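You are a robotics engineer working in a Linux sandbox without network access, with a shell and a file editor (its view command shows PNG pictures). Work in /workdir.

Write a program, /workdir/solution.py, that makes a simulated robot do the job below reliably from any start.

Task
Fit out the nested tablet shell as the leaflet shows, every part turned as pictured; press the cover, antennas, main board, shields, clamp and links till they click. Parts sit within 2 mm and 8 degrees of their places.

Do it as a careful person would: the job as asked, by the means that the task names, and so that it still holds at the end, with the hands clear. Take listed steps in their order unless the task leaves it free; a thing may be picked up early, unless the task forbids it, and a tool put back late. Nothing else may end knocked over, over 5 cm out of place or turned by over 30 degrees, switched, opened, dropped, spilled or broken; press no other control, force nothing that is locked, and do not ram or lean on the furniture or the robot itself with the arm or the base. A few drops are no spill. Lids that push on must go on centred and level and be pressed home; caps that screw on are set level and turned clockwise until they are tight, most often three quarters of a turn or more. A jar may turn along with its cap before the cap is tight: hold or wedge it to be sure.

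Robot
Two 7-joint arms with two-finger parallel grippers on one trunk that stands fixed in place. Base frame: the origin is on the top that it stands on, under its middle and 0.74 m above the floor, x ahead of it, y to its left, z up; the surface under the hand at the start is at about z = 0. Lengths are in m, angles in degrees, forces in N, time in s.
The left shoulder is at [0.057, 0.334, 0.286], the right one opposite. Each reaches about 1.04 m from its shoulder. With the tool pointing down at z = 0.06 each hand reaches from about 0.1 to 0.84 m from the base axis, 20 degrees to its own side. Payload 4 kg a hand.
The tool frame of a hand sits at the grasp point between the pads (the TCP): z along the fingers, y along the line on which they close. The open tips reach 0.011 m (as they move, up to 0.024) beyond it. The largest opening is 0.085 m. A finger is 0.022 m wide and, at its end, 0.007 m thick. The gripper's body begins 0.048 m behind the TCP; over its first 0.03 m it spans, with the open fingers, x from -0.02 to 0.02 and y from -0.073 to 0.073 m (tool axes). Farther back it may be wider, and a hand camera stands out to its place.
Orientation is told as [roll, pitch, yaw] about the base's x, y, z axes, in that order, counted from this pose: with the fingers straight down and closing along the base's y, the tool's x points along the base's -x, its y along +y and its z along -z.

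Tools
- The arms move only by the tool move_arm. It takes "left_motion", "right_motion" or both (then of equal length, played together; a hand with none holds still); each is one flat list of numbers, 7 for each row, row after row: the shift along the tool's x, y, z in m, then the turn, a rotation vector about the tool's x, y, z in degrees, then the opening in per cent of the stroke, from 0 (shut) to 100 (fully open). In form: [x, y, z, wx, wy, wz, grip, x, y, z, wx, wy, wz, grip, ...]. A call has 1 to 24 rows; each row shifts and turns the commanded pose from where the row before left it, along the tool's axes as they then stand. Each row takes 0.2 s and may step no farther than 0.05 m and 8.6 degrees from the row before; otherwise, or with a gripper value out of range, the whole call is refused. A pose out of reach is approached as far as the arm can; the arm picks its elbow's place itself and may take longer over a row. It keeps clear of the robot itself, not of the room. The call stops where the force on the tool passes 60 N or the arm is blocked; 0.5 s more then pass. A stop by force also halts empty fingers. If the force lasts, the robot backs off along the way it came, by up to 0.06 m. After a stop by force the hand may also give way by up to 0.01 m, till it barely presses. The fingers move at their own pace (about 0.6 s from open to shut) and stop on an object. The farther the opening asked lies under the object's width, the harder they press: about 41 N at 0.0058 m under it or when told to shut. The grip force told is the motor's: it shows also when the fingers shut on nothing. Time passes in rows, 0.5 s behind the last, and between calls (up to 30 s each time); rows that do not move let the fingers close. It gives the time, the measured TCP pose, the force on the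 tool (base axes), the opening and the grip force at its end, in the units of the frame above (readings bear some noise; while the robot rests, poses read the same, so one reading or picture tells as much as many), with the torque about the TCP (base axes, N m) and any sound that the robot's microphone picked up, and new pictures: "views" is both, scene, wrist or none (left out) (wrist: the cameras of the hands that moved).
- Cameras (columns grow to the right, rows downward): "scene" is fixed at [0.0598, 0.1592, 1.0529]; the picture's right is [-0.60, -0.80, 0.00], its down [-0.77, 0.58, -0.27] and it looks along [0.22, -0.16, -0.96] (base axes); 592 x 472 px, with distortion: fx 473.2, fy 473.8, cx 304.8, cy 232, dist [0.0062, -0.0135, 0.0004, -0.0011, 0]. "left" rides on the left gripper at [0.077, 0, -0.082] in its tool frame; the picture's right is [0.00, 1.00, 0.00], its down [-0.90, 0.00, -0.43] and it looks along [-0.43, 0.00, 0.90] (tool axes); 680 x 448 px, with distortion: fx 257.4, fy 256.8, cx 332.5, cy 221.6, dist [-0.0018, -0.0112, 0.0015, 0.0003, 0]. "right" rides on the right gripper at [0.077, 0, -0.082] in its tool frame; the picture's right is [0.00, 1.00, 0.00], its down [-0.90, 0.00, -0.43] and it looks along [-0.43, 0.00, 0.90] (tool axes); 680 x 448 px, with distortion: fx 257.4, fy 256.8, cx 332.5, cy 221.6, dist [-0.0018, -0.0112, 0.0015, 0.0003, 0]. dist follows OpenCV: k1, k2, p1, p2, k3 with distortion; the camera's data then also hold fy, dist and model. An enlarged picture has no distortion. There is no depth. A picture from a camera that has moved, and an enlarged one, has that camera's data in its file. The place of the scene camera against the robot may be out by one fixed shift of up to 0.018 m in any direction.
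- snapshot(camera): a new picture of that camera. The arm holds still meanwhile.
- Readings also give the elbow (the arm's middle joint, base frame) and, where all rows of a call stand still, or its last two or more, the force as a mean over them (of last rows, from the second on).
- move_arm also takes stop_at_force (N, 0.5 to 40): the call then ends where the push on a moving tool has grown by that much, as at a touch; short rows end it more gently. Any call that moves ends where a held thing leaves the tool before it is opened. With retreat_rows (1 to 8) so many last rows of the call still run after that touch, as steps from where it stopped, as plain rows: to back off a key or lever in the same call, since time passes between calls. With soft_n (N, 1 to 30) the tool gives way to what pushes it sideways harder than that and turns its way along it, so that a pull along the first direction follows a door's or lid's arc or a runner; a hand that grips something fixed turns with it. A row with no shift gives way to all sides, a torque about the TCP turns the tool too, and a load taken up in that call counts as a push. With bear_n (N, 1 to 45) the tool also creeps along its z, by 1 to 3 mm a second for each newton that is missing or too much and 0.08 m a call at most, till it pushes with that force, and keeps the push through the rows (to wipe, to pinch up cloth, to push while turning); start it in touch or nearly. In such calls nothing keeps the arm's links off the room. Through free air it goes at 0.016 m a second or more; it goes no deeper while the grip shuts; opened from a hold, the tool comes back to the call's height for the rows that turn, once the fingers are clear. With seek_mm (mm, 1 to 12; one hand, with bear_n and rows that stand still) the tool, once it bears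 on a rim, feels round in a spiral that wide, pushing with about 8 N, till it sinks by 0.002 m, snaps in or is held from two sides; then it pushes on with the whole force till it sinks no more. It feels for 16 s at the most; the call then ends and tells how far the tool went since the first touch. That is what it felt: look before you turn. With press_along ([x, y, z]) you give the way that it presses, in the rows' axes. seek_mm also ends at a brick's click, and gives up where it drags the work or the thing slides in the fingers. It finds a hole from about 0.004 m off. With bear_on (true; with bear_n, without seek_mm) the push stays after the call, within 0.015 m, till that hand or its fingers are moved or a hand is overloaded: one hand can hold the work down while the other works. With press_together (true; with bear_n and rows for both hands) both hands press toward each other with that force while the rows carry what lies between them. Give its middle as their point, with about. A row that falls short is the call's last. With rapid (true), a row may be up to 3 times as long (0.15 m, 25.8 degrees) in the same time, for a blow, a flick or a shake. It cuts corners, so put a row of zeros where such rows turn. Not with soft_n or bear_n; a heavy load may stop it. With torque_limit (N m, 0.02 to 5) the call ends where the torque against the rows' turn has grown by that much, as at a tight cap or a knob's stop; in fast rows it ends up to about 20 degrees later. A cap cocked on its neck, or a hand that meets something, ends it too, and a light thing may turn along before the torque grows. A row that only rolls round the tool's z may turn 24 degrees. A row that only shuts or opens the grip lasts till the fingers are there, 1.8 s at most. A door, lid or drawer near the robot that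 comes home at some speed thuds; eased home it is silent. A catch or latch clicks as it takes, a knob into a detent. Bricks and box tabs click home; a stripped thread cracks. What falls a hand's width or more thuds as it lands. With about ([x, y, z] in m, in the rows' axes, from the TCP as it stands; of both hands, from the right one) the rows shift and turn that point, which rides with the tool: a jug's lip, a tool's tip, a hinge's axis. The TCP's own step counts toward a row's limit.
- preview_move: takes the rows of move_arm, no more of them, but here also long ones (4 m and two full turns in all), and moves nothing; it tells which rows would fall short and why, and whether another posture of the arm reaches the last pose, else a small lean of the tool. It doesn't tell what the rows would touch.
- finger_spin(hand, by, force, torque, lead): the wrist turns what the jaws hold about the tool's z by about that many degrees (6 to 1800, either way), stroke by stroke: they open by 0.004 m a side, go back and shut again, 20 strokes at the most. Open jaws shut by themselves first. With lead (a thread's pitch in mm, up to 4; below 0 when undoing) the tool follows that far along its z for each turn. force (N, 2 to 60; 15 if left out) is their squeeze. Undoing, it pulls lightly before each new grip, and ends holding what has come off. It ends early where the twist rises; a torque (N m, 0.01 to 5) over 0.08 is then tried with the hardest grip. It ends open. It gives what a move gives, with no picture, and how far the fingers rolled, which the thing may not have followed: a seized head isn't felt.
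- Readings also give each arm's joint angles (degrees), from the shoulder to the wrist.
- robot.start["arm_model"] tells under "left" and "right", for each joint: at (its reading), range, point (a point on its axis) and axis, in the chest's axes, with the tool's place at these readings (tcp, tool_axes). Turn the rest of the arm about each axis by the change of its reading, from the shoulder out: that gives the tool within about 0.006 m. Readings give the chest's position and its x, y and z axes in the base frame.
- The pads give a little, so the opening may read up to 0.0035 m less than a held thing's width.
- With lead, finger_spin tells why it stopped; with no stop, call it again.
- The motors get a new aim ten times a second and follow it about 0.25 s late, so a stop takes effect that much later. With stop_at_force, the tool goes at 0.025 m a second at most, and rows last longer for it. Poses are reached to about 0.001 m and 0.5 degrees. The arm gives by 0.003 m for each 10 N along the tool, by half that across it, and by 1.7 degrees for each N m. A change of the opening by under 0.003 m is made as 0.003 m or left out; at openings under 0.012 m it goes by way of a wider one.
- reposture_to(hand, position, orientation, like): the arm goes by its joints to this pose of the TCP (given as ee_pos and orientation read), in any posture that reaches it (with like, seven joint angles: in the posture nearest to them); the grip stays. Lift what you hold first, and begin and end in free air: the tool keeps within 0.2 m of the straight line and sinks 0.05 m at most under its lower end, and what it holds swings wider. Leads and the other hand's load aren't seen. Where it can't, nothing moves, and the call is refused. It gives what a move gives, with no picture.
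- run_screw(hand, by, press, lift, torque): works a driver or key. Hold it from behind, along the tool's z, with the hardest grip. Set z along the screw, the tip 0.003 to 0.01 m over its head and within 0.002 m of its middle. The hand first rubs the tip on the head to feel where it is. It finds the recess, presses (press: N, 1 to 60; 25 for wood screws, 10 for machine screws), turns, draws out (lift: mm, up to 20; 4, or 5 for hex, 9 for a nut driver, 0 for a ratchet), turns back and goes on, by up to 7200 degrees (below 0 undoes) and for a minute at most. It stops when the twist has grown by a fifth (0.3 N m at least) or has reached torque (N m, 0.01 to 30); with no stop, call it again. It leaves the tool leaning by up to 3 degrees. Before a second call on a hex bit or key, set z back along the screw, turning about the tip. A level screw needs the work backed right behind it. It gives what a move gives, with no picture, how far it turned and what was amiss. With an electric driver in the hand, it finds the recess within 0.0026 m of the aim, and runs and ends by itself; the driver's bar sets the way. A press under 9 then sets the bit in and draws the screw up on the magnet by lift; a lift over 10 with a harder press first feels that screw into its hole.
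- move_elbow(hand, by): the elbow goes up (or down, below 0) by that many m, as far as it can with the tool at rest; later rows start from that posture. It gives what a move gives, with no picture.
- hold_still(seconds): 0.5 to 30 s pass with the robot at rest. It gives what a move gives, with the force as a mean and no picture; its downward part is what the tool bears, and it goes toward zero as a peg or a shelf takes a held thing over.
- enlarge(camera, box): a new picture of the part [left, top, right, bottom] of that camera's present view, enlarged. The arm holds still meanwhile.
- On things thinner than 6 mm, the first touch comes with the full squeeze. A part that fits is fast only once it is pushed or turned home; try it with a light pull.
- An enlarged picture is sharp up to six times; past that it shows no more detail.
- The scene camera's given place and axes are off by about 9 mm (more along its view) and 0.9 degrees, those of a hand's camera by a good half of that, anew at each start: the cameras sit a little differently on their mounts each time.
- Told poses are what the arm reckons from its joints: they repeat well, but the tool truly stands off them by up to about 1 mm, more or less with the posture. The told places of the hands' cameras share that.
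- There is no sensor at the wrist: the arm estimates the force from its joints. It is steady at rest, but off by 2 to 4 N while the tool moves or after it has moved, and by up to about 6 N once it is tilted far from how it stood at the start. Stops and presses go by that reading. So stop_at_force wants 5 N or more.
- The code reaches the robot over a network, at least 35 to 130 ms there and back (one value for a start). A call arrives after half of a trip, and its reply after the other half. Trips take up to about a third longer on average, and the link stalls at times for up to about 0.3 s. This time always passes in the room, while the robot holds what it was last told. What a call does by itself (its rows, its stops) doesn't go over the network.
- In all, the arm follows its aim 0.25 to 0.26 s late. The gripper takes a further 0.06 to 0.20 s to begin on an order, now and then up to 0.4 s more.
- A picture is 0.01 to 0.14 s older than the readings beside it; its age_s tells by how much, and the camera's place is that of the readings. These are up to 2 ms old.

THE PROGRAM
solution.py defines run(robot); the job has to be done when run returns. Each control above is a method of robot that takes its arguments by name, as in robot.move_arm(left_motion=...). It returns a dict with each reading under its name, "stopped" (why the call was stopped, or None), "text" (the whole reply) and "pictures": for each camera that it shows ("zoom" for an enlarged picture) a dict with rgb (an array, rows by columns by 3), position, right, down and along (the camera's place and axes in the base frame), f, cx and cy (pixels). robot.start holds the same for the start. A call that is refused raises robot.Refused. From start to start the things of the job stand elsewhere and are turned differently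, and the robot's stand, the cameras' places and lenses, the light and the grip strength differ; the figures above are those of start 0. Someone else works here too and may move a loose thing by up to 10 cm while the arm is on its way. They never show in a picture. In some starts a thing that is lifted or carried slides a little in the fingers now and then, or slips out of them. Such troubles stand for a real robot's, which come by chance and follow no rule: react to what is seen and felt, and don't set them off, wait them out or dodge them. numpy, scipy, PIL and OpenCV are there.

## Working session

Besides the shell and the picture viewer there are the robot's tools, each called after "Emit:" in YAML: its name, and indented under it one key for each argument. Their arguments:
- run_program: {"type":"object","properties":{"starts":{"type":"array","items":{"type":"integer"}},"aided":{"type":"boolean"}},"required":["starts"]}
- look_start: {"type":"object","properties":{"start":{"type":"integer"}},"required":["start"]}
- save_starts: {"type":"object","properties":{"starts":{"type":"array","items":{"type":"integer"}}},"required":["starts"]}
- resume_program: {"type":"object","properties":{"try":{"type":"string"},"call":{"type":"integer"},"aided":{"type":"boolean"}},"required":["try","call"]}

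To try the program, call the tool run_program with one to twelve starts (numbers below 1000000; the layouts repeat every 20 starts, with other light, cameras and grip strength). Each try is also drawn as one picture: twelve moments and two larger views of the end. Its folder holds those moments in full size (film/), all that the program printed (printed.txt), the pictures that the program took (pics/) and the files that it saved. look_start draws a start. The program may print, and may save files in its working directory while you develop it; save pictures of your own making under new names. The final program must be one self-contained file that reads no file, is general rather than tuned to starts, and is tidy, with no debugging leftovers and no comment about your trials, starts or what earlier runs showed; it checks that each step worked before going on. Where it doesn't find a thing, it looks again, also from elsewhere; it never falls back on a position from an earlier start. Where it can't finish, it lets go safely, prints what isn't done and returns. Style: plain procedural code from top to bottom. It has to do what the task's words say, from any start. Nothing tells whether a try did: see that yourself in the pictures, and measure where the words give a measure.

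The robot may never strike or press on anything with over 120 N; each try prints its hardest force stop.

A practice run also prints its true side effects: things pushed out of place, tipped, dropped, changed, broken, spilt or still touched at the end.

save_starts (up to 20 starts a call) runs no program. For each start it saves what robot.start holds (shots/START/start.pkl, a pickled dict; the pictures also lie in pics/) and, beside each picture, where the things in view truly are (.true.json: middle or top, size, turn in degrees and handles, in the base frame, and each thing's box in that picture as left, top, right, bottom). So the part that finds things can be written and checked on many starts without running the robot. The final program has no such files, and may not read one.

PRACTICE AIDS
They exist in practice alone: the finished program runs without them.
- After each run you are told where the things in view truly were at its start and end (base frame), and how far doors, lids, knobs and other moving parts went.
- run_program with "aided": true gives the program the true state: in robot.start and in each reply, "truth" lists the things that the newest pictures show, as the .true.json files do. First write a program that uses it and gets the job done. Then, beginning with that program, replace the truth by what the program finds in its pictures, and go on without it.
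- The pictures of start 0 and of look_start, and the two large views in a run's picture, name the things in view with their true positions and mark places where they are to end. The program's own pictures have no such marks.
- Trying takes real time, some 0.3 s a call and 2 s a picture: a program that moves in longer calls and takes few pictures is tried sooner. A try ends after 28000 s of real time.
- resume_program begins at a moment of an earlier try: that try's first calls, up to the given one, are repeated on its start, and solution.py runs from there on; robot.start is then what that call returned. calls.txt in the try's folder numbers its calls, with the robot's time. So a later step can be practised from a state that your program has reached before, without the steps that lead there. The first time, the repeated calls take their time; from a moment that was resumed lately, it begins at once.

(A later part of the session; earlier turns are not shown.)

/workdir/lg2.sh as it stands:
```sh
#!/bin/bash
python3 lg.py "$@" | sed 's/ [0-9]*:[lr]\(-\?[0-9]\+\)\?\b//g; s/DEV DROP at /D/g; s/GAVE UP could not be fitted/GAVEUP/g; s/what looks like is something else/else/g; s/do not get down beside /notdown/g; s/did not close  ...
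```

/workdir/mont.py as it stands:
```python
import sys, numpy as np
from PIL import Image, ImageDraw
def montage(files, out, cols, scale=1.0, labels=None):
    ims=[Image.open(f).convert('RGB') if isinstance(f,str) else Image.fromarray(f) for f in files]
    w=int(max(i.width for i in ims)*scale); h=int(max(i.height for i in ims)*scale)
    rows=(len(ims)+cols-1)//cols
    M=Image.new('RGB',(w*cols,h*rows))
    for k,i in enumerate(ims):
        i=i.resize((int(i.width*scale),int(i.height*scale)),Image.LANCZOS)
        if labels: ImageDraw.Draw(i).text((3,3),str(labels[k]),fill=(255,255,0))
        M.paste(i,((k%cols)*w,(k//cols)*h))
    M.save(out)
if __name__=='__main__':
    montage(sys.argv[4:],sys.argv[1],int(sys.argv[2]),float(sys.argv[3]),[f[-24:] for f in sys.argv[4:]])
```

Emit:
run_program:
  starts: [161,162,163,164,165,166,167,168,169,170,177,179]

```text
start 161: the program ran to its end; ended at 1382 s after 1250 calls; force stops 0; side effects: none; picture: runs/051_start161/film.png
truly, at the start (base frame, m): kitted charging board middle [0.366, -0.322, 0.015], turned 72.0 degrees; vibration motor middle [0.226, -0.143, 0.016], turned -108.0 degrees; headphone jack middle [0.206, -0.203, 0.016], turned 164.0 degrees; volume key block middle [0.227, -0.292, 0.016], turned -22.0 degrees; rear camera middle [0.193, 0.344, 0.016], turned -77.0 degrees; battery cell middle [0.336, -0.174, 0.015], turned -106.0 degrees; speaker box middle [0.279, -0.128, 0.016], turned -105.0 degrees; battery cell middle [0.296, -0.291, 0.015], turned -110.0 degrees; speaker box middle [0.263, -0.186, 0.016], turned -16.0 degrees; port cover middle [0.241, -0.24, 0.015], turned -111.0 degrees; ribbon clamp middle [0.225, 0.471, 0.016], turned -87.0 degrees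; main board middle [0.33, 0.351, 0.015], turned -81.0 degrees; large shield middle [0.35, 0.43, 0.012], turned 7.0 degrees; small shield middle [0.342, 0.497, 0.012], turned -86.0 degrees; antenna middle [0.244, 0.336, 0.016], turned -80.0 degrees; battery link middle [0.287, 0.427, 0.014], turned -79.0 degrees
truly, at the end (base frame, m): kitted charging board middle [0.271, -0.022, 0.015], turned 90.0 degrees; vibration motor middle [0.208, 0.033, 0.016], turned -106.0 degrees; headphone jack middle [0.333, 0.033, 0.016], turned -90.0 degrees; volume key block middle [0.333, 0.097, 0.016], turned -90.0 degrees; rear camera middle [0.33, 0.176, 0.017], turned -90.0 degrees; front camera middle [0.211, 0.177, 0.017], turned -90.0 degrees; battery cell middle [0.239, 0.062, 0.016], turned -90.0 degrees; speaker box middle [0.323, -0.01, 0.016], turned -90.0 degrees; battery cell middle [0.301, 0.062, 0.016], turned -90.0 degrees; speaker box middle [0.217, -0.009, 0.016], turned -90.0 degrees; port cover middle [0.27, -0.028, 0.018], turned -90.0 degrees; ribbon clamp middle [0.27, 0.117, 0.017], turned 90.0 degrees; main board middle [0.27, 0.153, 0.017], turned -90.0 degrees; large shield middle [0.294, 0.156, 0.019], turned 90.0 degrees; small shield middle [0.248, 0.156, 0.019], turned -90.0 degrees; antenna middle [0.329, 0.142, 0.016], turned -90.0 degrees

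start 162: the program ran to its end; ended at 1416 s after 1282 calls; force stops 0; side effects: none; picture: runs/051_start162/film.png
truly, at the start (base frame, m): kitted charging board middle [0.389, -0.379, 0.015], turned 95.0 degrees; vibration motor middle [0.191, -0.266, 0.016], turned -85.0 degrees; headphone jack middle [0.195, -0.33, 0.016], turned -173.0 degrees; volume key block middle [0.248, -0.404, 0.016], turned 1.0 degrees; rear camera middle [0.278, 0.333, 0.016], turned -94.0 degrees; front camera middle [0.293, 0.416, 0.016], turned -108.0 degrees; battery cell middle [0.304, -0.253, 0.015], turned -83.0 degrees; speaker box middle [0.234, -0.233, 0.016], turned -82.0 degrees; battery cell middle [0.312, -0.377, 0.015], turned -87.0 degrees; speaker box middle [0.241, -0.292, 0.016], turned 7.0 degrees; port cover middle [0.242, -0.35, 0.015], turned -88.0 degrees; ribbon clamp middle [0.347, 0.445, 0.016], turned -104.0 degrees; main board middle [0.411, 0.299, 0.015], turned -98.0 degrees; large shield middle [0.454, 0.369, 0.012], turned -10.0 degrees; small shield middle [0.466, 0.436, 0.012], turned -103.0 degrees; antenna middle [0.325, 0.311, 0.016], turned -97.0 degrees
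truly, at the end (base frame, m): kitted charging board middle [0.321, -0.072, 0.015], turned 90.0 degrees; vibration motor middle [0.258, -0.018, 0.016], turned 9.0 degrees; headphone jack middle [0.383, -0.018, 0.016], turned -90.0 degrees; volume key block middle [0.383, 0.046, 0.016], turned -90.0 degrees; rear camera middle [0.379, 0.126, 0.017], turned -90.0 degrees; front camera middle [0.261, 0.125, 0.017], turned -90.0 degrees; battery cell middle [0.289, 0.011, 0.016], turned -90.0 degrees; speaker box middle [0.373, -0.06, 0.016], turned -90.0 degrees; battery cell middle [0.351, 0.011, 0.016], turned -90.0 degrees; speaker box middle [0.267, -0.06, 0.016], turned 90.0 degrees; port cover middle [0.32, -0.078, 0.018], turned -90.0 degrees; ribbon clamp middle [0.32, 0.067, 0.017], turned -90.0 degrees; main board middle [0.32, 0.103, 0.017], turned -90.0 degrees; large shield middle [0.344, 0.106, 0.019], turned 90.0 degrees; small shield middle [0.298, 0.106, 0.019], turned -90.0 degrees; antenna middle [0.379, 0.092, 0.016], turned -90.0 degrees

start 163: the program ran to its end; ended at 2109 s after 1920 calls; force stops 0; side effects: none; picture: runs/051_start163/film.png
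truly, at the start (base frame, m): kitted charging board middle [0.343, -0.611, 0.015], turned 84.0 degrees; vibration motor middle [0.169, -0.465, 0.016], turned -96.0 degrees; headphone jack middle [0.161, -0.529, 0.016], turned 176.0 degrees; volume key block middle [0.2, -0.611, 0.016], turned -10.0 degrees; rear camera middle [0.103, 0.074, 0.016], turned -102.0 degrees; front camera middle [0.129, 0.154, 0.016], turned -116.0 degrees; battery cell middle [0.282, -0.472, 0.015], turned -94.0 degrees; speaker box middle [0.217, -0.44, 0.016], turned -93.0 degrees; battery cell middle [0.268, -0.595, 0.015], turned -98.0 degrees; speaker box middle [0.213, -0.5, 0.016], turned -4.0 degrees; port cover middle [0.204, -0.557, 0.015], turned -99.0 degrees; ribbon clamp middle [0.186, 0.175, 0.016], turned -112.0 degrees; main board middle [0.23, 0.022, 0.015], turned -106.0 degrees; large shield middle [0.282, 0.085, 0.012], turned -18.0 degrees; small shield middle [0.303, 0.15, 0.012], turned -111.0 degrees; antenna middle [0.146, 0.046, 0.016], turned -105.0 degrees
truly, at the end (base frame, m): kitted charging board middle [0.27, -0.323, 0.015], turned 91.0 degrees; vibration motor middle [0.208, -0.268, 0.016], turned -64.0 degrees; headphone jack middle [0.333, -0.268, 0.016], turned -90.0 degrees; volume key block middle [0.333, -0.204, 0.016], turned -89.0 degrees; rear camera middle [0.329, -0.124, 0.017], turned 90.0 degrees; front camera middle [0.211, -0.124, 0.017], turned -91.0 degrees; battery cell middle [0.239, -0.239, 0.016], turned -90.0 degrees; speaker box middle [0.217, -0.31, 0.016], turned -90.0 degrees; battery cell middle [0.301, -0.239, 0.016], turned -90.0 degrees; speaker box middle [0.323, -0.31, 0.016], turned 90.0 degrees; port cover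 middle [0.27, -0.329, 0.018], turned -90.0 degrees; ribbon clamp middle [0.27, -0.183, 0.017], turned -90.0 degrees; main board middle [0.27, -0.147, 0.017], turned -90.0 degrees; large shield middle [0.294, -0.144, 0.019], turned -90.0 degrees; small shield middle [0.248, -0.144, 0.019], turned -90.0 degrees; antenna middle [0.211, -0.158, 0.016], turned -90.0 degrees

start 164: the program ran to its end; ended at 1434 s after 1308 calls; force stops 0; side effects: none; picture: runs/051_start164/film.png
truly, at the start (base frame, m): kitted charging board middle [0.421, -0.283, 0.015], turned 89.0 degrees; vibration motor middle [0.235, -0.153, 0.016], turned -91.0 degrees; headphone jack middle [0.233, -0.217, 0.016], turned -179.0 degrees; volume key block middle [0.279, -0.295, 0.016], turned -5.0 degrees; rear camera middle [0.188, 0.399, 0.016], turned -98.0 degrees; front camera middle [0.208, 0.481, 0.016], turned -112.0 degrees; battery cell middle [0.349, -0.15, 0.015], turned -89.0 degrees; speaker box middle [0.281, -0.123, 0.016], turned -88.0 degrees; battery cell middle [0.345, -0.274, 0.015], turned -93.0 degrees; speaker box middle [0.282, -0.183, 0.016], turned 1.0 degrees; port cover middle [0.277, -0.241, 0.015], turned -94.0 degrees; ribbon clamp middle [0.264, 0.506, 0.016], turned -108.0 degrees; main board middle [0.318, 0.356, 0.015], turned -102.0 degrees; large shield middle [0.366, 0.423, 0.012], turned -14.0 degrees; small shield middle [0.382, 0.489, 0.012], turned -107.0 degrees; antenna middle [0.233, 0.373, 0.016], turned -101.0 degrees
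truly, at the end (base frame, m): kitted charging board middle [0.27, 0.027, 0.015], turned 90.0 degrees; vibration motor middle [0.208, 0.082, 0.016], turned -91.0 degrees; headphone jack middle [0.333, 0.082, 0.016], turned -89.0 degrees; volume key block middle [0.333, 0.146, 0.016], turned -90.0 degrees; rear camera middle [0.328, 0.226, 0.017], turned -89.0 degrees; front camera middle [0.211, 0.226, 0.017], turned -90.0 degrees; battery cell middle [0.239, 0.111, 0.016], turned -90.0 degrees; speaker box middle [0.322, 0.04, 0.016], turned -90.0 degrees; battery cell middle [0.301, 0.111, 0.016], turned -90.0 degrees; speaker box middle [0.217, 0.04, 0.016], turned 90.0 degrees; port cover middle [0.27, 0.022, 0.018], turned -90.0 degrees; ribbon clamp middle [0.27, 0.167, 0.017], turned -90.0 degrees; main board middle [0.27, 0.203, 0.017], turned -90.0 degrees; large shield middle [0.294, 0.206, 0.019], turned -90.0 degrees; small shield middle [0.248, 0.206, 0.019], turned -90.0 degrees; antenna middle [0.211, 0.192, 0.016], turned -91.0 degrees

start 165: the program ran to its end; ended at 1707 s after 1414 calls; force stops 0; side effects: none; picture: runs/051_start165/film.png
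truly, at the start (base frame, m): kitted charging board middle [0.338, -0.37, 0.015], turned 76.0 degrees; vibration motor middle [0.186, -0.2, 0.016], turned -104.0 degrees; headphone jack middle [0.17, -0.262, 0.016], turned 168.0 degrees; volume key block middle [0.197, -0.349, 0.016], turned -18.0 degrees; rear camera middle [0.201, 0.278, 0.016], turned -94.0 degrees; front camera middle [0.215, 0.361, 0.016], turned -108.0 degrees; battery cell middle [0.298, -0.224, 0.015], turned -102.0 degrees; speaker box middle [0.238, -0.182, 0.016], turned -101.0 degrees; battery cell middle [0.266, -0.344, 0.015], turned -106.0 degrees; speaker box middle [0.225, -0.241, 0.016], turned -12.0 degrees; port cover middle [0.208, -0.296, 0.015], turned -107.0 degrees; ribbon clamp middle [0.269, 0.391, 0.016], turned -104.0 degrees; main board middle [0.334, 0.245, 0.015], turned -98.0 degrees; large shield middle [0.377, 0.315, 0.012], turned -10.0 degrees; small shield middle [0.388, 0.382, 0.012], turned -103.0 degrees; antenna middle [0.248, 0.256, 0.016], turned -97.0 degrees
truly, at the end (base frame, m): kitted charging board middle [0.321, -0.073, 0.015], turned 90.0 degrees; vibration motor middle [0.258, -0.018, 0.016], turned -89.0 degrees; headphone jack middle [0.383, -0.018, 0.016], turned -90.0 degrees; volume key block middle [0.383, 0.046, 0.016], turned -90.0 degrees; rear camera middle [0.379, 0.126, 0.017], turned -89.0 degrees; front camera middle [0.262, 0.126, 0.017], turned -90.0 degrees; battery cell middle [0.29, 0.011, 0.016], turned -90.0 degrees; speaker box middle [0.373, -0.06, 0.016], turned -90.0 degrees; battery cell middle [0.351, 0.011, 0.016], turned -90.0 degrees; speaker box middle [0.267, -0.06, 0.016], turned -90.0 degrees; port cover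 middle [0.32, -0.078, 0.018], turned -90.0 degrees; ribbon clamp middle [0.32, 0.067, 0.017], turned -90.0 degrees; main board middle [0.32, 0.103, 0.017], turned -90.0 degrees; large shield middle [0.344, 0.106, 0.019], turned -90.0 degrees; small shield middle [0.298, 0.106, 0.019], turned -90.0 degrees; antenna middle [0.261, 0.092, 0.016], turned -90.0 degrees

start 166: the program ran to its end; ended at 1528 s after 1343 calls; force stops 0; side effects: none; picture: runs/051_start166/film.png
truly, at the start (base frame, m): kitted charging board middle [0.397, -0.349, 0.015], turned 116.0 degrees; vibration motor middle [0.172, -0.317, 0.016], turned -64.0 degrees; headphone jack middle [0.199, -0.375, 0.016], turned -152.0 degrees; volume key block middle [0.276, -0.424, 0.016], turned 22.0 degrees; rear camera middle [0.229, 0.325, 0.016], turned -99.0 degrees; front camera middle [0.25, 0.406, 0.016], turned -113.0 degrees; battery cell middle [0.272, -0.263, 0.015], turned -62.0 degrees; speaker box middle [0.2, -0.27, 0.016], turned -61.0 degrees; battery cell middle [0.325, -0.375, 0.015], turned -66.0 degrees; speaker box middle [0.228, -0.323, 0.016], turned 28.0 degrees; port cover middle [0.25, -0.376, 0.015], turned -67.0 degrees; ribbon clamp middle [0.306, 0.43, 0.016], turned -109.0 degrees; main board middle [0.358, 0.28, 0.015], turned -103.0 degrees; large shield middle [0.407, 0.346, 0.012], turned -15.0 degrees; small shield middle [0.425, 0.411, 0.012], turned -108.0 degrees; antenna middle [0.273, 0.299, 0.016], turned -102.0 degrees
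truly, at the end (base frame, m): kitted charging board middle [0.32, -0.072, 0.015], turned 90.0 degrees; vibration motor middle [0.258, -0.018, 0.016], turned 85.0 degrees; headphone jack middle [0.384, -0.018, 0.016], turned -90.0 degrees; volume key block middle [0.383, 0.046, 0.016], turned -90.0 degrees; rear camera middle [0.379, 0.126, 0.017], turned -90.0 degrees; front camera middle [0.262, 0.126, 0.017], turned -90.0 degrees; battery cell middle [0.29, 0.011, 0.016], turned -90.0 degrees; speaker box middle [0.267, -0.06, 0.016], turned -90.0 degrees; battery cell middle [0.352, 0.011, 0.016], turned -90.0 degrees; speaker box middle [0.374, -0.06, 0.016], turned 90.0 degrees; port cover middle [0.32, -0.078, 0.018], turned -89.0 degrees; ribbon clamp middle [0.32, 0.067, 0.017], turned -90.0 degrees; main board middle [0.32, 0.103, 0.017], turned -90.0 degrees; large shield middle [0.344, 0.106, 0.019], turned 90.0 degrees; small shield middle [0.298, 0.106, 0.019], turned -90.0 degrees; antenna middle [0.379, 0.092, 0.016], turned -90.0 degrees

start 167: the program ran to its end; ended at 1754 s after 1665 calls; force stops 0; side effects: none; picture: runs/051_start167/film.png
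truly, at the start (base frame, m): kitted charging board middle [0.41, -0.397, 0.015], turned 72.0 degrees; vibration motor middle [0.271, -0.217, 0.016], turned -108.0 degrees; headphone jack middle [0.25, -0.277, 0.016], turned 164.0 degrees; volume key block middle [0.27, -0.366, 0.016], turned -22.0 degrees; rear camera middle [0.268, 0.304, 0.016], turned -77.0 degrees; front camera middle [0.258, 0.388, 0.016], turned -91.0 degrees; battery cell middle [0.38, -0.248, 0.015], turned -106.0 degrees; speaker box middle [0.324, -0.202, 0.016], turned -105.0 degrees; battery cell middle [0.34, -0.365, 0.015], turned -110.0 degrees; speaker box middle [0.307, -0.26, 0.016], turned -16.0 degrees; port cover middle [0.285, -0.314, 0.015], turned -111.0 degrees; ribbon clamp middle [0.301, 0.431, 0.016], turned -87.0 degrees; main board middle [0.405, 0.311, 0.015], turned -81.0 degrees; large shield middle [0.425, 0.39, 0.012], turned 7.0 degrees; small shield middle [0.417, 0.457, 0.012], turned -86.0 degrees; antenna middle [0.319, 0.296, 0.016], turned -80.0 degrees
truly, at the end (base frame, m): kitted charging board middle [0.32, -0.072, 0.015], turned 90.0 degrees; vibration motor middle [0.258, -0.017, 0.016], turned -102.0 degrees; headphone jack middle [0.383, -0.017, 0.016], turned -90.0 degrees; volume key block middle [0.383, 0.047, 0.016], turned -90.0 degrees; rear camera middle [0.379, 0.126, 0.017], turned -90.0 degrees; front camera middle [0.261, 0.126, 0.017], turned -90.0 degrees; battery cell middle [0.289, 0.012, 0.016], turned -90.0 degrees; speaker box middle [0.373, -0.059, 0.016], turned -90.0 degrees; battery cell middle [0.351, 0.012, 0.016], turned -90.0 degrees; speaker box middle [0.267, -0.06, 0.016], turned -90.0 degrees; port cover middle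 [0.32, -0.078, 0.018], turned -90.0 degrees; ribbon clamp middle [0.32, 0.067, 0.017], turned -90.0 degrees; main board middle [0.32, 0.103, 0.017], turned -90.0 degrees; large shield middle [0.344, 0.106, 0.019], turned 90.0 degrees; small shield middle [0.298, 0.106, 0.019], turned -90.0 degrees; antenna middle [0.379, 0.092, 0.016], turned -90.0 degrees

start 168: the program ran to its end; ended at 1480 s after 1310 calls; force stops 0; side effects: none; picture: runs/051_start168/film.png
truly, at the start (base frame, m): kitted charging board middle [0.307, -0.58, 0.015], turned 121.0 degrees; vibration motor middle [0.08, -0.568, 0.016], turned -59.0 degrees; headphone jack middle [0.113, -0.623, 0.016], turned -147.0 degrees; volume key block middle [0.193, -0.665, 0.016], turned 27.0 degrees; rear camera middle [0.176, -0.015, 0.016], turned -69.0 degrees; front camera middle [0.155, 0.066, 0.016], turned -83.0 degrees; battery cell middle [0.175, -0.505, 0.015], turned -57.0 degrees; speaker box middle [0.104, -0.518, 0.016], turned -56.0 degrees; battery cell middle [0.238, -0.612, 0.015], turned -61.0 degrees; speaker box middle [0.137, -0.569, 0.016], turned 33.0 degrees; port cover middle [0.163, -0.62, 0.015], turned -62.0 degrees; ribbon clamp middle [0.192, 0.115, 0.016], turned -79.0 degrees; main board middle [0.311, 0.01, 0.015], turned -73.0 degrees; large shield middle [0.321, 0.091, 0.012], turned 15.0 degrees; small shield middle [0.304, 0.157, 0.012], turned -78.0 degrees; antenna middle [0.228, -0.016, 0.016], turned -72.0 degrees
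truly, at the end (base frame, m): kitted charging board middle [0.271, -0.322, 0.015], turned 91.0 degrees; vibration motor middle [0.208, -0.268, 0.016], turned -54.0 degrees; headphone jack middle [0.333, -0.268, 0.016], turned -90.0 degrees; volume key block middle [0.333, -0.204, 0.016], turned -90.0 degrees; rear camera middle [0.329, -0.124, 0.017], turned -90.0 degrees; front camera middle [0.211, -0.124, 0.017], turned -91.0 degrees; battery cell middle [0.239, -0.239, 0.016], turned -90.0 degrees; speaker box middle [0.217, -0.31, 0.016], turned 90.0 degrees; battery cell middle [0.302, -0.239, 0.016], turned -90.0 degrees; speaker box middle [0.323, -0.31, 0.016], turned 90.0 degrees; port cover middle [0.27, -0.328, 0.018], turned -89.0 degrees; ribbon clamp middle [0.27, -0.183, 0.017], turned -90.0 degrees; main board middle [0.27, -0.147, 0.017], turned -90.0 degrees; large shield middle [0.294, -0.144, 0.019], turned 90.0 degrees; small shield middle [0.248, -0.144, 0.019], turned -90.0 degrees; antenna middle [0.211, -0.158, 0.016], turned -90.0 degrees

start 169: the program ran to its end; ended at 1384 s after 1257 calls; force stops 0; side effects: none; picture: runs/051_start169/film.png
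truly, at the start (base frame, m): kitted charging board middle [0.425, -0.386, 0.015], turned 80.0 degrees; vibration motor middle [0.262, -0.227, 0.016], turned -100.0 degrees; headphone jack middle [0.25, -0.29, 0.016], turned 172.0 degrees; volume key block middle [0.283, -0.375, 0.016], turned -14.0 degrees; rear camera middle [0.289, 0.285, 0.016], turned -54.0 degrees; front camera middle [0.246, 0.357, 0.016], turned -68.0 degrees; battery cell middle [0.375, -0.243, 0.015], turned -98.0 degrees; speaker box middle [0.312, -0.206, 0.016], turned -97.0 degrees; battery cell middle [0.352, -0.365, 0.015], turned -102.0 degrees; speaker box middle [0.304, -0.265, 0.016], turned -8.0 degrees; port cover middle [0.29, -0.322, 0.015], turned -103.0 degrees; ribbon clamp middle [0.268, 0.414, 0.016], turned -64.0 degrees; main board middle [0.412, 0.345, 0.015], turned -58.0 degrees; large shield middle [0.399, 0.426, 0.012], turned 30.0 degrees; small shield middle [0.365, 0.485, 0.012], turned -63.0 degrees; antenna middle [0.339, 0.298, 0.016], turned -57.0 degrees
truly, at the end (base frame, m): kitted charging board middle [0.32, -0.072, 0.015], turned 90.0 degrees; vibration motor middle [0.259, -0.017, 0.016], turned -99.0 degrees; headphone jack middle [0.383, -0.018, 0.016], turned -90.0 degrees; volume key block middle [0.383, 0.046, 0.016], turned -90.0 degrees; rear camera middle [0.38, 0.127, 0.017], turned -90.0 degrees; front camera middle [0.261, 0.127, 0.017], turned -91.0 degrees; battery cell middle [0.289, 0.011, 0.016], turned -90.0 degrees; speaker box middle [0.373, -0.059, 0.016], turned -90.0 degrees; battery cell middle [0.351, 0.012, 0.016], turned -90.0 degrees; speaker box middle [0.267, -0.059, 0.016], turned -90.0 degrees; port cover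 middle [0.32, -0.078, 0.018], turned -90.0 degrees; ribbon clamp middle [0.32, 0.067, 0.017], turned -89.0 degrees; main board middle [0.32, 0.103, 0.017], turned -90.0 degrees; large shield middle [0.344, 0.106, 0.019], turned 90.0 degrees; small shield middle [0.298, 0.106, 0.019], turned -90.0 degrees; antenna middle [0.261, 0.092, 0.016], turned -90.0 degrees

start 170: the program ran to its end; ended at 1343 s after 1239 calls; force stops 0; side effects: none; picture: runs/051_start170/film.png
truly, at the start (base frame, m): kitted charging board middle [0.364, -0.115, 0.015], turned 116.0 degrees; headphone jack middle [0.166, -0.141, 0.016], turned -152.0 degrees; volume key block middle [0.243, -0.19, 0.016], turned 22.0 degrees; rear camera middle [0.227, 0.442, 0.016], turned -74.0 degrees; front camera middle [0.212, 0.524, 0.016], turned -88.0 degrees; battery cell middle [0.239, -0.029, 0.015], turned -62.0 degrees; speaker box middle [0.167, -0.036, 0.016], turned -61.0 degrees; battery cell middle [0.292, -0.141, 0.015], turned -66.0 degrees; speaker box middle [0.195, -0.088, 0.016], turned 28.0 degrees; port cover middle [0.217, -0.142, 0.015], turned -67.0 degrees; ribbon clamp middle [0.252, 0.57, 0.016], turned -84.0 degrees; main board middle [0.363, 0.457, 0.015], turned -78.0 degrees; large shield middle [0.379, 0.537, 0.012], turned 10.0 degrees; small shield middle [0.367, 0.604, 0.012], turned -83.0 degrees; antenna middle [0.279, 0.437, 0.016], turned -77.0 degrees; battery link middle [0.316, 0.53, 0.014], turned -76.0 degrees
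truly, at the end (base frame, m): kitted charging board middle [0.321, 0.128, 0.015], turned 91.0 degrees; vibration motor middle [0.258, 0.182, 0.016], turned -68.0 degrees; headphone jack middle [0.383, 0.182, 0.016], turned -90.0 degrees; volume key block middle [0.383, 0.246, 0.016], turned -90.0 degrees; rear camera middle [0.379, 0.326, 0.017], turned -90.0 degrees; front camera middle [0.261, 0.326, 0.017], turned -90.0 degrees; battery cell middle [0.289, 0.211, 0.016], turned -90.0 degrees; speaker box middle [0.267, 0.14, 0.016], turned -90.0 degrees; battery cell middle [0.351, 0.211, 0.016], turned -90.0 degrees; speaker box middle [0.373, 0.14, 0.016], turned 90.0 degrees; port cover middle [0.32, 0.122, 0.018], turned -90.0 degrees; ribbon clamp middle [0.32, 0.267, 0.017], turned -90.0 degrees; main board middle [0.32, 0.303, 0.017], turned -90.0 degrees; large shield middle [0.344, 0.306, 0.019], turned 90.0 degrees; small shield middle [0.298, 0.306, 0.019], turned -90.0 degrees; antenna middle [0.261, 0.292, 0.016], turned -90.0 degrees

start 177: the program ran to its end; ended at 1805 s after 1591 calls; force stops 0; side effects: none; picture: runs/051_start177/film.png
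truly, at the start (base frame, m): kitted charging board middle [0.367, -0.314, 0.015], turned 68.0 degrees; vibration motor middle [0.242, -0.124, 0.016], turned -112.0 degrees; headphone jack middle [0.216, -0.183, 0.016], turned 160.0 degrees; volume key block middle [0.23, -0.273, 0.016], turned -26.0 degrees; rear camera middle [0.257, 0.375, 0.016], turned -85.0 degrees; front camera middle [0.259, 0.459, 0.016], turned -99.0 degrees; battery cell middle [0.349, -0.164, 0.015], turned -110.0 degrees; speaker box middle [0.296, -0.114, 0.016], turned -109.0 degrees; battery cell middle [0.3, -0.278, 0.015], turned -114.0 degrees; speaker box middle [0.275, -0.17, 0.016], turned -20.0 degrees; port cover middle [0.249, -0.223, 0.015], turned -115.0 degrees; ribbon clamp middle [0.308, 0.496, 0.016], turned -95.0 degrees; main board middle [0.394, 0.362, 0.015], turned -89.0 degrees; large shield middle [0.425, 0.437, 0.012], turned -1.0 degrees; small shield middle [0.427, 0.505, 0.012], turned -94.0 degrees; antenna middle [0.307, 0.36, 0.016], turned -88.0 degrees
truly, at the end (base frame, m): kitted charging board middle [0.32, 0.027, 0.015], turned 90.0 degrees; vibration motor middle [0.258, 0.082, 0.016], turned -115.0 degrees; headphone jack middle [0.383, 0.082, 0.016], turned -90.0 degrees; volume key block middle [0.383, 0.146, 0.016], turned -90.0 degrees; rear camera middle [0.379, 0.226, 0.017], turned -90.0 degrees; front camera middle [0.261, 0.226, 0.017], turned -90.0 degrees; battery cell middle [0.351, 0.111, 0.016], turned -90.0 degrees; speaker box middle [0.373, 0.04, 0.016], turned -90.0 degrees; battery cell middle [0.289, 0.111, 0.016], turned -90.0 degrees; speaker box middle [0.267, 0.04, 0.016], turned -90.0 degrees; port cover middle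 [0.32, 0.022, 0.018], turned -90.0 degrees; ribbon clamp middle [0.32, 0.167, 0.017], turned -89.0 degrees; main board middle [0.32, 0.203, 0.017], turned -90.0 degrees; large shield middle [0.344, 0.206, 0.019], turned 89.0 degrees; small shield middle [0.298, 0.206, 0.019], turned -90.0 degrees; antenna middle [0.379, 0.192, 0.016], turned -90.0 degrees

start 179: the program ran to its end; ended at 1731 s after 1520 calls; force stops 0; side effects: none; picture: runs/051_start179/film.png
truly, at the start (base frame, m): kitted charging board middle [0.378, -0.379, 0.015], turned 100.0 degrees; volume key block middle [0.241, -0.417, 0.016], turned 6.0 degrees; rear camera middle [0.185, 0.284, 0.016], turned -73.0 degrees; front camera middle [0.169, 0.366, 0.016], turned -87.0 degrees; battery cell middle [0.283, -0.261, 0.015], turned -78.0 degrees; speaker box middle [0.211, -0.248, 0.016], turned -77.0 degrees; battery cell middle [0.302, -0.384, 0.015], turned -82.0 degrees; speaker box middle [0.223, -0.306, 0.016], turned 12.0 degrees; port cover middle [0.23, -0.364, 0.015], turned -83.0 degrees; ribbon clamp middle [0.208, 0.413, 0.016], turned -83.0 degrees; main board middle [0.321, 0.3, 0.015], turned -77.0 degrees; large shield middle [0.336, 0.38, 0.012], turned 11.0 degrees; small shield middle [0.323, 0.447, 0.012], turned -82.0 degrees; antenna middle [0.236, 0.279, 0.016], turned -76.0 degrees; battery link middle [0.273, 0.373, 0.014], turned -75.0 degrees; antenna middle [0.223, 0.34, 0.016], turned 9.0 degrees
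truly, at the end (base frame, m): kitted charging board middle [0.32, -0.072, 0.015], turned 90.0 degrees; vibration motor middle [0.258, -0.017, 0.016], turned 63.0 degrees; headphone jack middle [0.383, -0.018, 0.016], turned -90.0 degrees; volume key block middle [0.383, 0.047, 0.016], turned -90.0 degrees; rear camera middle [0.379, 0.127, 0.017], turned 180.0 degrees; front camera middle [0.261, 0.126, 0.017], turned -90.0 degrees; battery cell middle [0.289, 0.011, 0.016], turned -90.0 degrees; speaker box middle [0.373, -0.06, 0.016], turned -90.0 degrees; battery cell middle [0.351, 0.012, 0.016], turned -90.0 degrees; speaker box middle [0.267, -0.059, 0.016], turned 90.0 degrees; port cover middle [0.32, -0.078, 0.018], turned -90.0 degrees; ribbon clamp middle [0.32, 0.067, 0.017], turned -90.0 degrees; main board middle [0.32, 0.103, 0.017], turned -90.0 degrees; large shield middle [0.344, 0.106, 0.019], turned 90.0 degrees; small shield middle [0.298, 0.106, 0.019], turned -90.0 degrees; antenna middle [0.379, 0.092, 0.016], turned -90.0 degrees
```

```bash
cd /workdir; W=330 ./lg2.sh 051; grep -c "All parts are fitted" runs/051_*/log.txt | tr '\n' ' '; python3 mont.py v/t1.jpg 4 0.72 runs/051_*/end.jpg
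```

```text
## 051_start161 cannot 0 elbow 5 
 8: l-25 <REST [ 19 -31 0] 0> l ok
 18: l ok <RECHECK 2> ok <RECHECK 3> ok <RECHECK 4> ok <RECHECK 5> ok <RECHECK 6> ok <RECHECK 7> ok <RECHECK 8> ok <END real 2189s>
## 051_start162 cannot 6 elbow 8 
 5: l-10 <REST [19 31 0] 0> l ok
 18: l ok <RECHECK 2> ok <RECHECK 3> ok <RECHECK 4> ok <RECHECK 5> ok <RECHECK 6> ok <RECHECK 7> ok <RECHECK 8> ok <END real 2212s>
## 051_start163 cannot 4 elbow 8 
 0: r-25 <NOT HOME> <DRAG [-0 0] -0> ok
 5: r-10 <REST [19 31 0] 0> r ok
 8: r [604 r SLIP] <stopped> r ok <RECHECK 2> ok <RECHECK 3> ok <RECHECK 4> ok <RECHECK 5> ok <RECHECK 6> ok <RECHECK 7> ok
 16: r <REST [19 31 4] 0> [1208 r SLIP] <stopped> r-25 ok <RECHECK 8> ok <RECHECK 2> ok <RECHECK 3> ok <RECHECK 4> ok <RECHECK 5> ok <RECHECK 6> ok <RECHECK 7> ok <RECHECK 15> ok
 17: r [1427 r SLIP] <stopped> r ok <RECHECK 16> ok <RECHECK 8> ok <RECHECK 2> ok <RECHECK 3> ok <RECHECK 4> ok <RECHECK 5> ok <RECHECK 6> ok <RECHECK 7> ok
 18: l15 <the left hand did not get through (out of reach)> [1655 l force on the tool changed by as much as was] l <REST [ 19 -31 4] 30> <TURN> r66.0 l ok <RECHECK 8> ok <RECHECK 2> ok <RECHECK 3> ok <RECHECK 4> ok <RECHECK 5> ok <RECHECK 6> ok <RECHECK 7> ok <END real 2830s>
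## 051_start164 cannot 0 elbow 8 
 8: l-25 <REST [ 19 -31 0] 0> l ok
 18: l <REST [19 31 4] 0> r ok <RECHECK 2> ok <RECHECK 3> ok <RECHECK 4> ok <RECHECK 5> ok <RECHECK 6> ok <RECHECK 7> ok <RECHECK 8> ok <END real 2225s>
## 051_start165 cannot 0 elbow 4 
 5: l-10 <OFFSEAT [-2.64 0.29 1.55] 1.8 tilt 14.0> <DRAG [ 3 -1] -2> <OFFSEAT [-2.16 0.81 0.69] 0.9 tilt 5.7> <DRAG [ 1 -1] -1> <OFFSEAT [-2.48 0.35 1.75] 2.3 tilt 12.8> l <noclose> ok <RECHECK 2> ok <RECHECK 3> ok <RECHECK 4> ok
 6: r-25 <REST [19 31 0] 45> r ok
 18: l ok <RECHECK 5> ok <RECHECK 2> ok <RECHECK 3> ok <RECHECK 4> ok <RECHECK 6> ok <RECHECK 7> ok <RECHECK 8> ok <END real 2575s>
## 051_start166 cannot 0 elbow 12 
 5: l-10 <REST [19 31 0] -45> l ok
 18: l ok <RECHECK 2> ok <RECHECK 3> ok <RECHECK 4> ok <RECHECK 5> ok <RECHECK 6> ok <RECHECK 7> ok <RECHECK 8> ok <END real 2356s>
## 051_start167 cannot 0 elbow 5 
 15: r [952 r SLIP] <stopped> r ok <RECHECK 2> <DRAG [ 5 -1] 8> ok <RECHECK 3> ok <RECHECK 4> ok <RECHECK 5> ok <RECHECK 6> ok <RECHECK 7> ok <RECHECK 8> ok
 16: r [1164 r SLIP] <stopped> r ok <RECHECK 15> ok <RECHECK 2> ok <RECHECK 3> ok <RECHECK 4> ok <RECHECK 5> ok <RECHECK 6> ok <RECHECK 7> ok <RECHECK 8> ok
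 18: l [1431 l SLIP] <stopped> l [1458 l SLIP] <stopped> l <noclose> l ok <RECHECK 2> ok <RECHECK 3> ok <RECHECK 4> ok <RECHECK 5> ok <RECHECK 6> ok <RECHECK 7> ok <RECHECK 8> ok <END real 2557s>
## 051_start168 cannot 0 elbow 8 
 6: r <REST [19 31 0] 90> r ok
 16: r-10 <REST [19 31 4] 0> l ok
 18: l ok <RECHECK 2> ok <RECHECK 3> ok <RECHECK 4> ok <RECHECK 5> ok <RECHECK 6> ok <RECHECK 7> ok <RECHECK 8> ok <END real 2330s>
## 051_start169 cannot 0 elbow 8 
 18: l ok <RECHECK 2> ok <RECHECK 3> ok <RECHECK 4> ok <RECHECK 5> ok <RECHECK 6> ok <RECHECK 7> ok <RECHECK 8> ok <END real 2162s>
## 051_start170 cannot 0 elbow 8 
 18: l-10 ok <RECHECK 2> ok <RECHECK 3> ok <RECHECK 4> ok <RECHECK 5> ok <RECHECK 6> ok <RECHECK 7> ok <RECHECK 8> ok <END real 2154s>
## 051_start177 cannot 0 elbow 5 
 9: l [586 l SLIP] <stopped> l-10 ok <RECHECK 2> ok <RECHECK 3> ok <RECHECK 4> ok <RECHECK 5> ok <RECHECK 6> ok <RECHECK 7> ok <RECHECK 8> ok
 12: l-10 <REST [19 31 0] 90> <DRAG [15 61] 0> [929 l force on the tool changed by as much as was] <notthere> r ok <RECHECK 2> ok <RECHECK 3> ok <RECHECK 4> ok <RECHECK 5> ok <RECHECK 6> ok <RECHECK 7> ok <RECHECK 8> ok
 18: l ok <RECHECK 2> ok <RECHECK 3> ok <RECHECK 4> ok <RECHECK 5> ok <RECHECK 6> ok <RECHECK 7> ok <RECHECK 8> ok <END real 2605s>
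## 051_start179 cannot 0 elbow 7 
 2: l [230 l SLIP] <stopped> <DRAG [2 2] 9> <DRAG [2 3] 9> l ok
 5: l-10 <REST [19 31 0] 0> <SLID 26 2.5 sup0 0.34 sup 0.52 gap 12.0> l ok
 15: r [1043 r SLIP] <stopped> r10 <OFFSEAT [ 0.45 -1.77 1.67] 1.1 tilt 4.7> <DRAG [-0 1] -1> ok <RECHECK 2> ok <RECHECK 3> ok <RECHECK 4> ok <RECHECK 5> ok <RECHECK 6> ok <RECHECK 7> ok <RECHECK 8> ok
 18: l-20 ok <RECHECK 2> ok <RECHECK 3> ok <RECHECK 4> ok <RECHECK 5> ok <RECHECK 6> ok <RECHECK 7> ok <RECHECK 8> ok <END real 2514s>
runs/051_start161/log.txt:1 runs/051_start162/log.txt:1 runs/051_start163/log.txt:1 runs/051_start164/log.txt:1 runs/051_start165/log.txt:1 runs/051_start166/log.txt:1 runs/051_start167/log.txt:1 runs/051_start168/log.txt:1 runs/051_start169/log.txt:1 runs/051_start170/log.txt:1 runs/051_start177/log.txt:1 runs/051_start179/log.txt:1 
```

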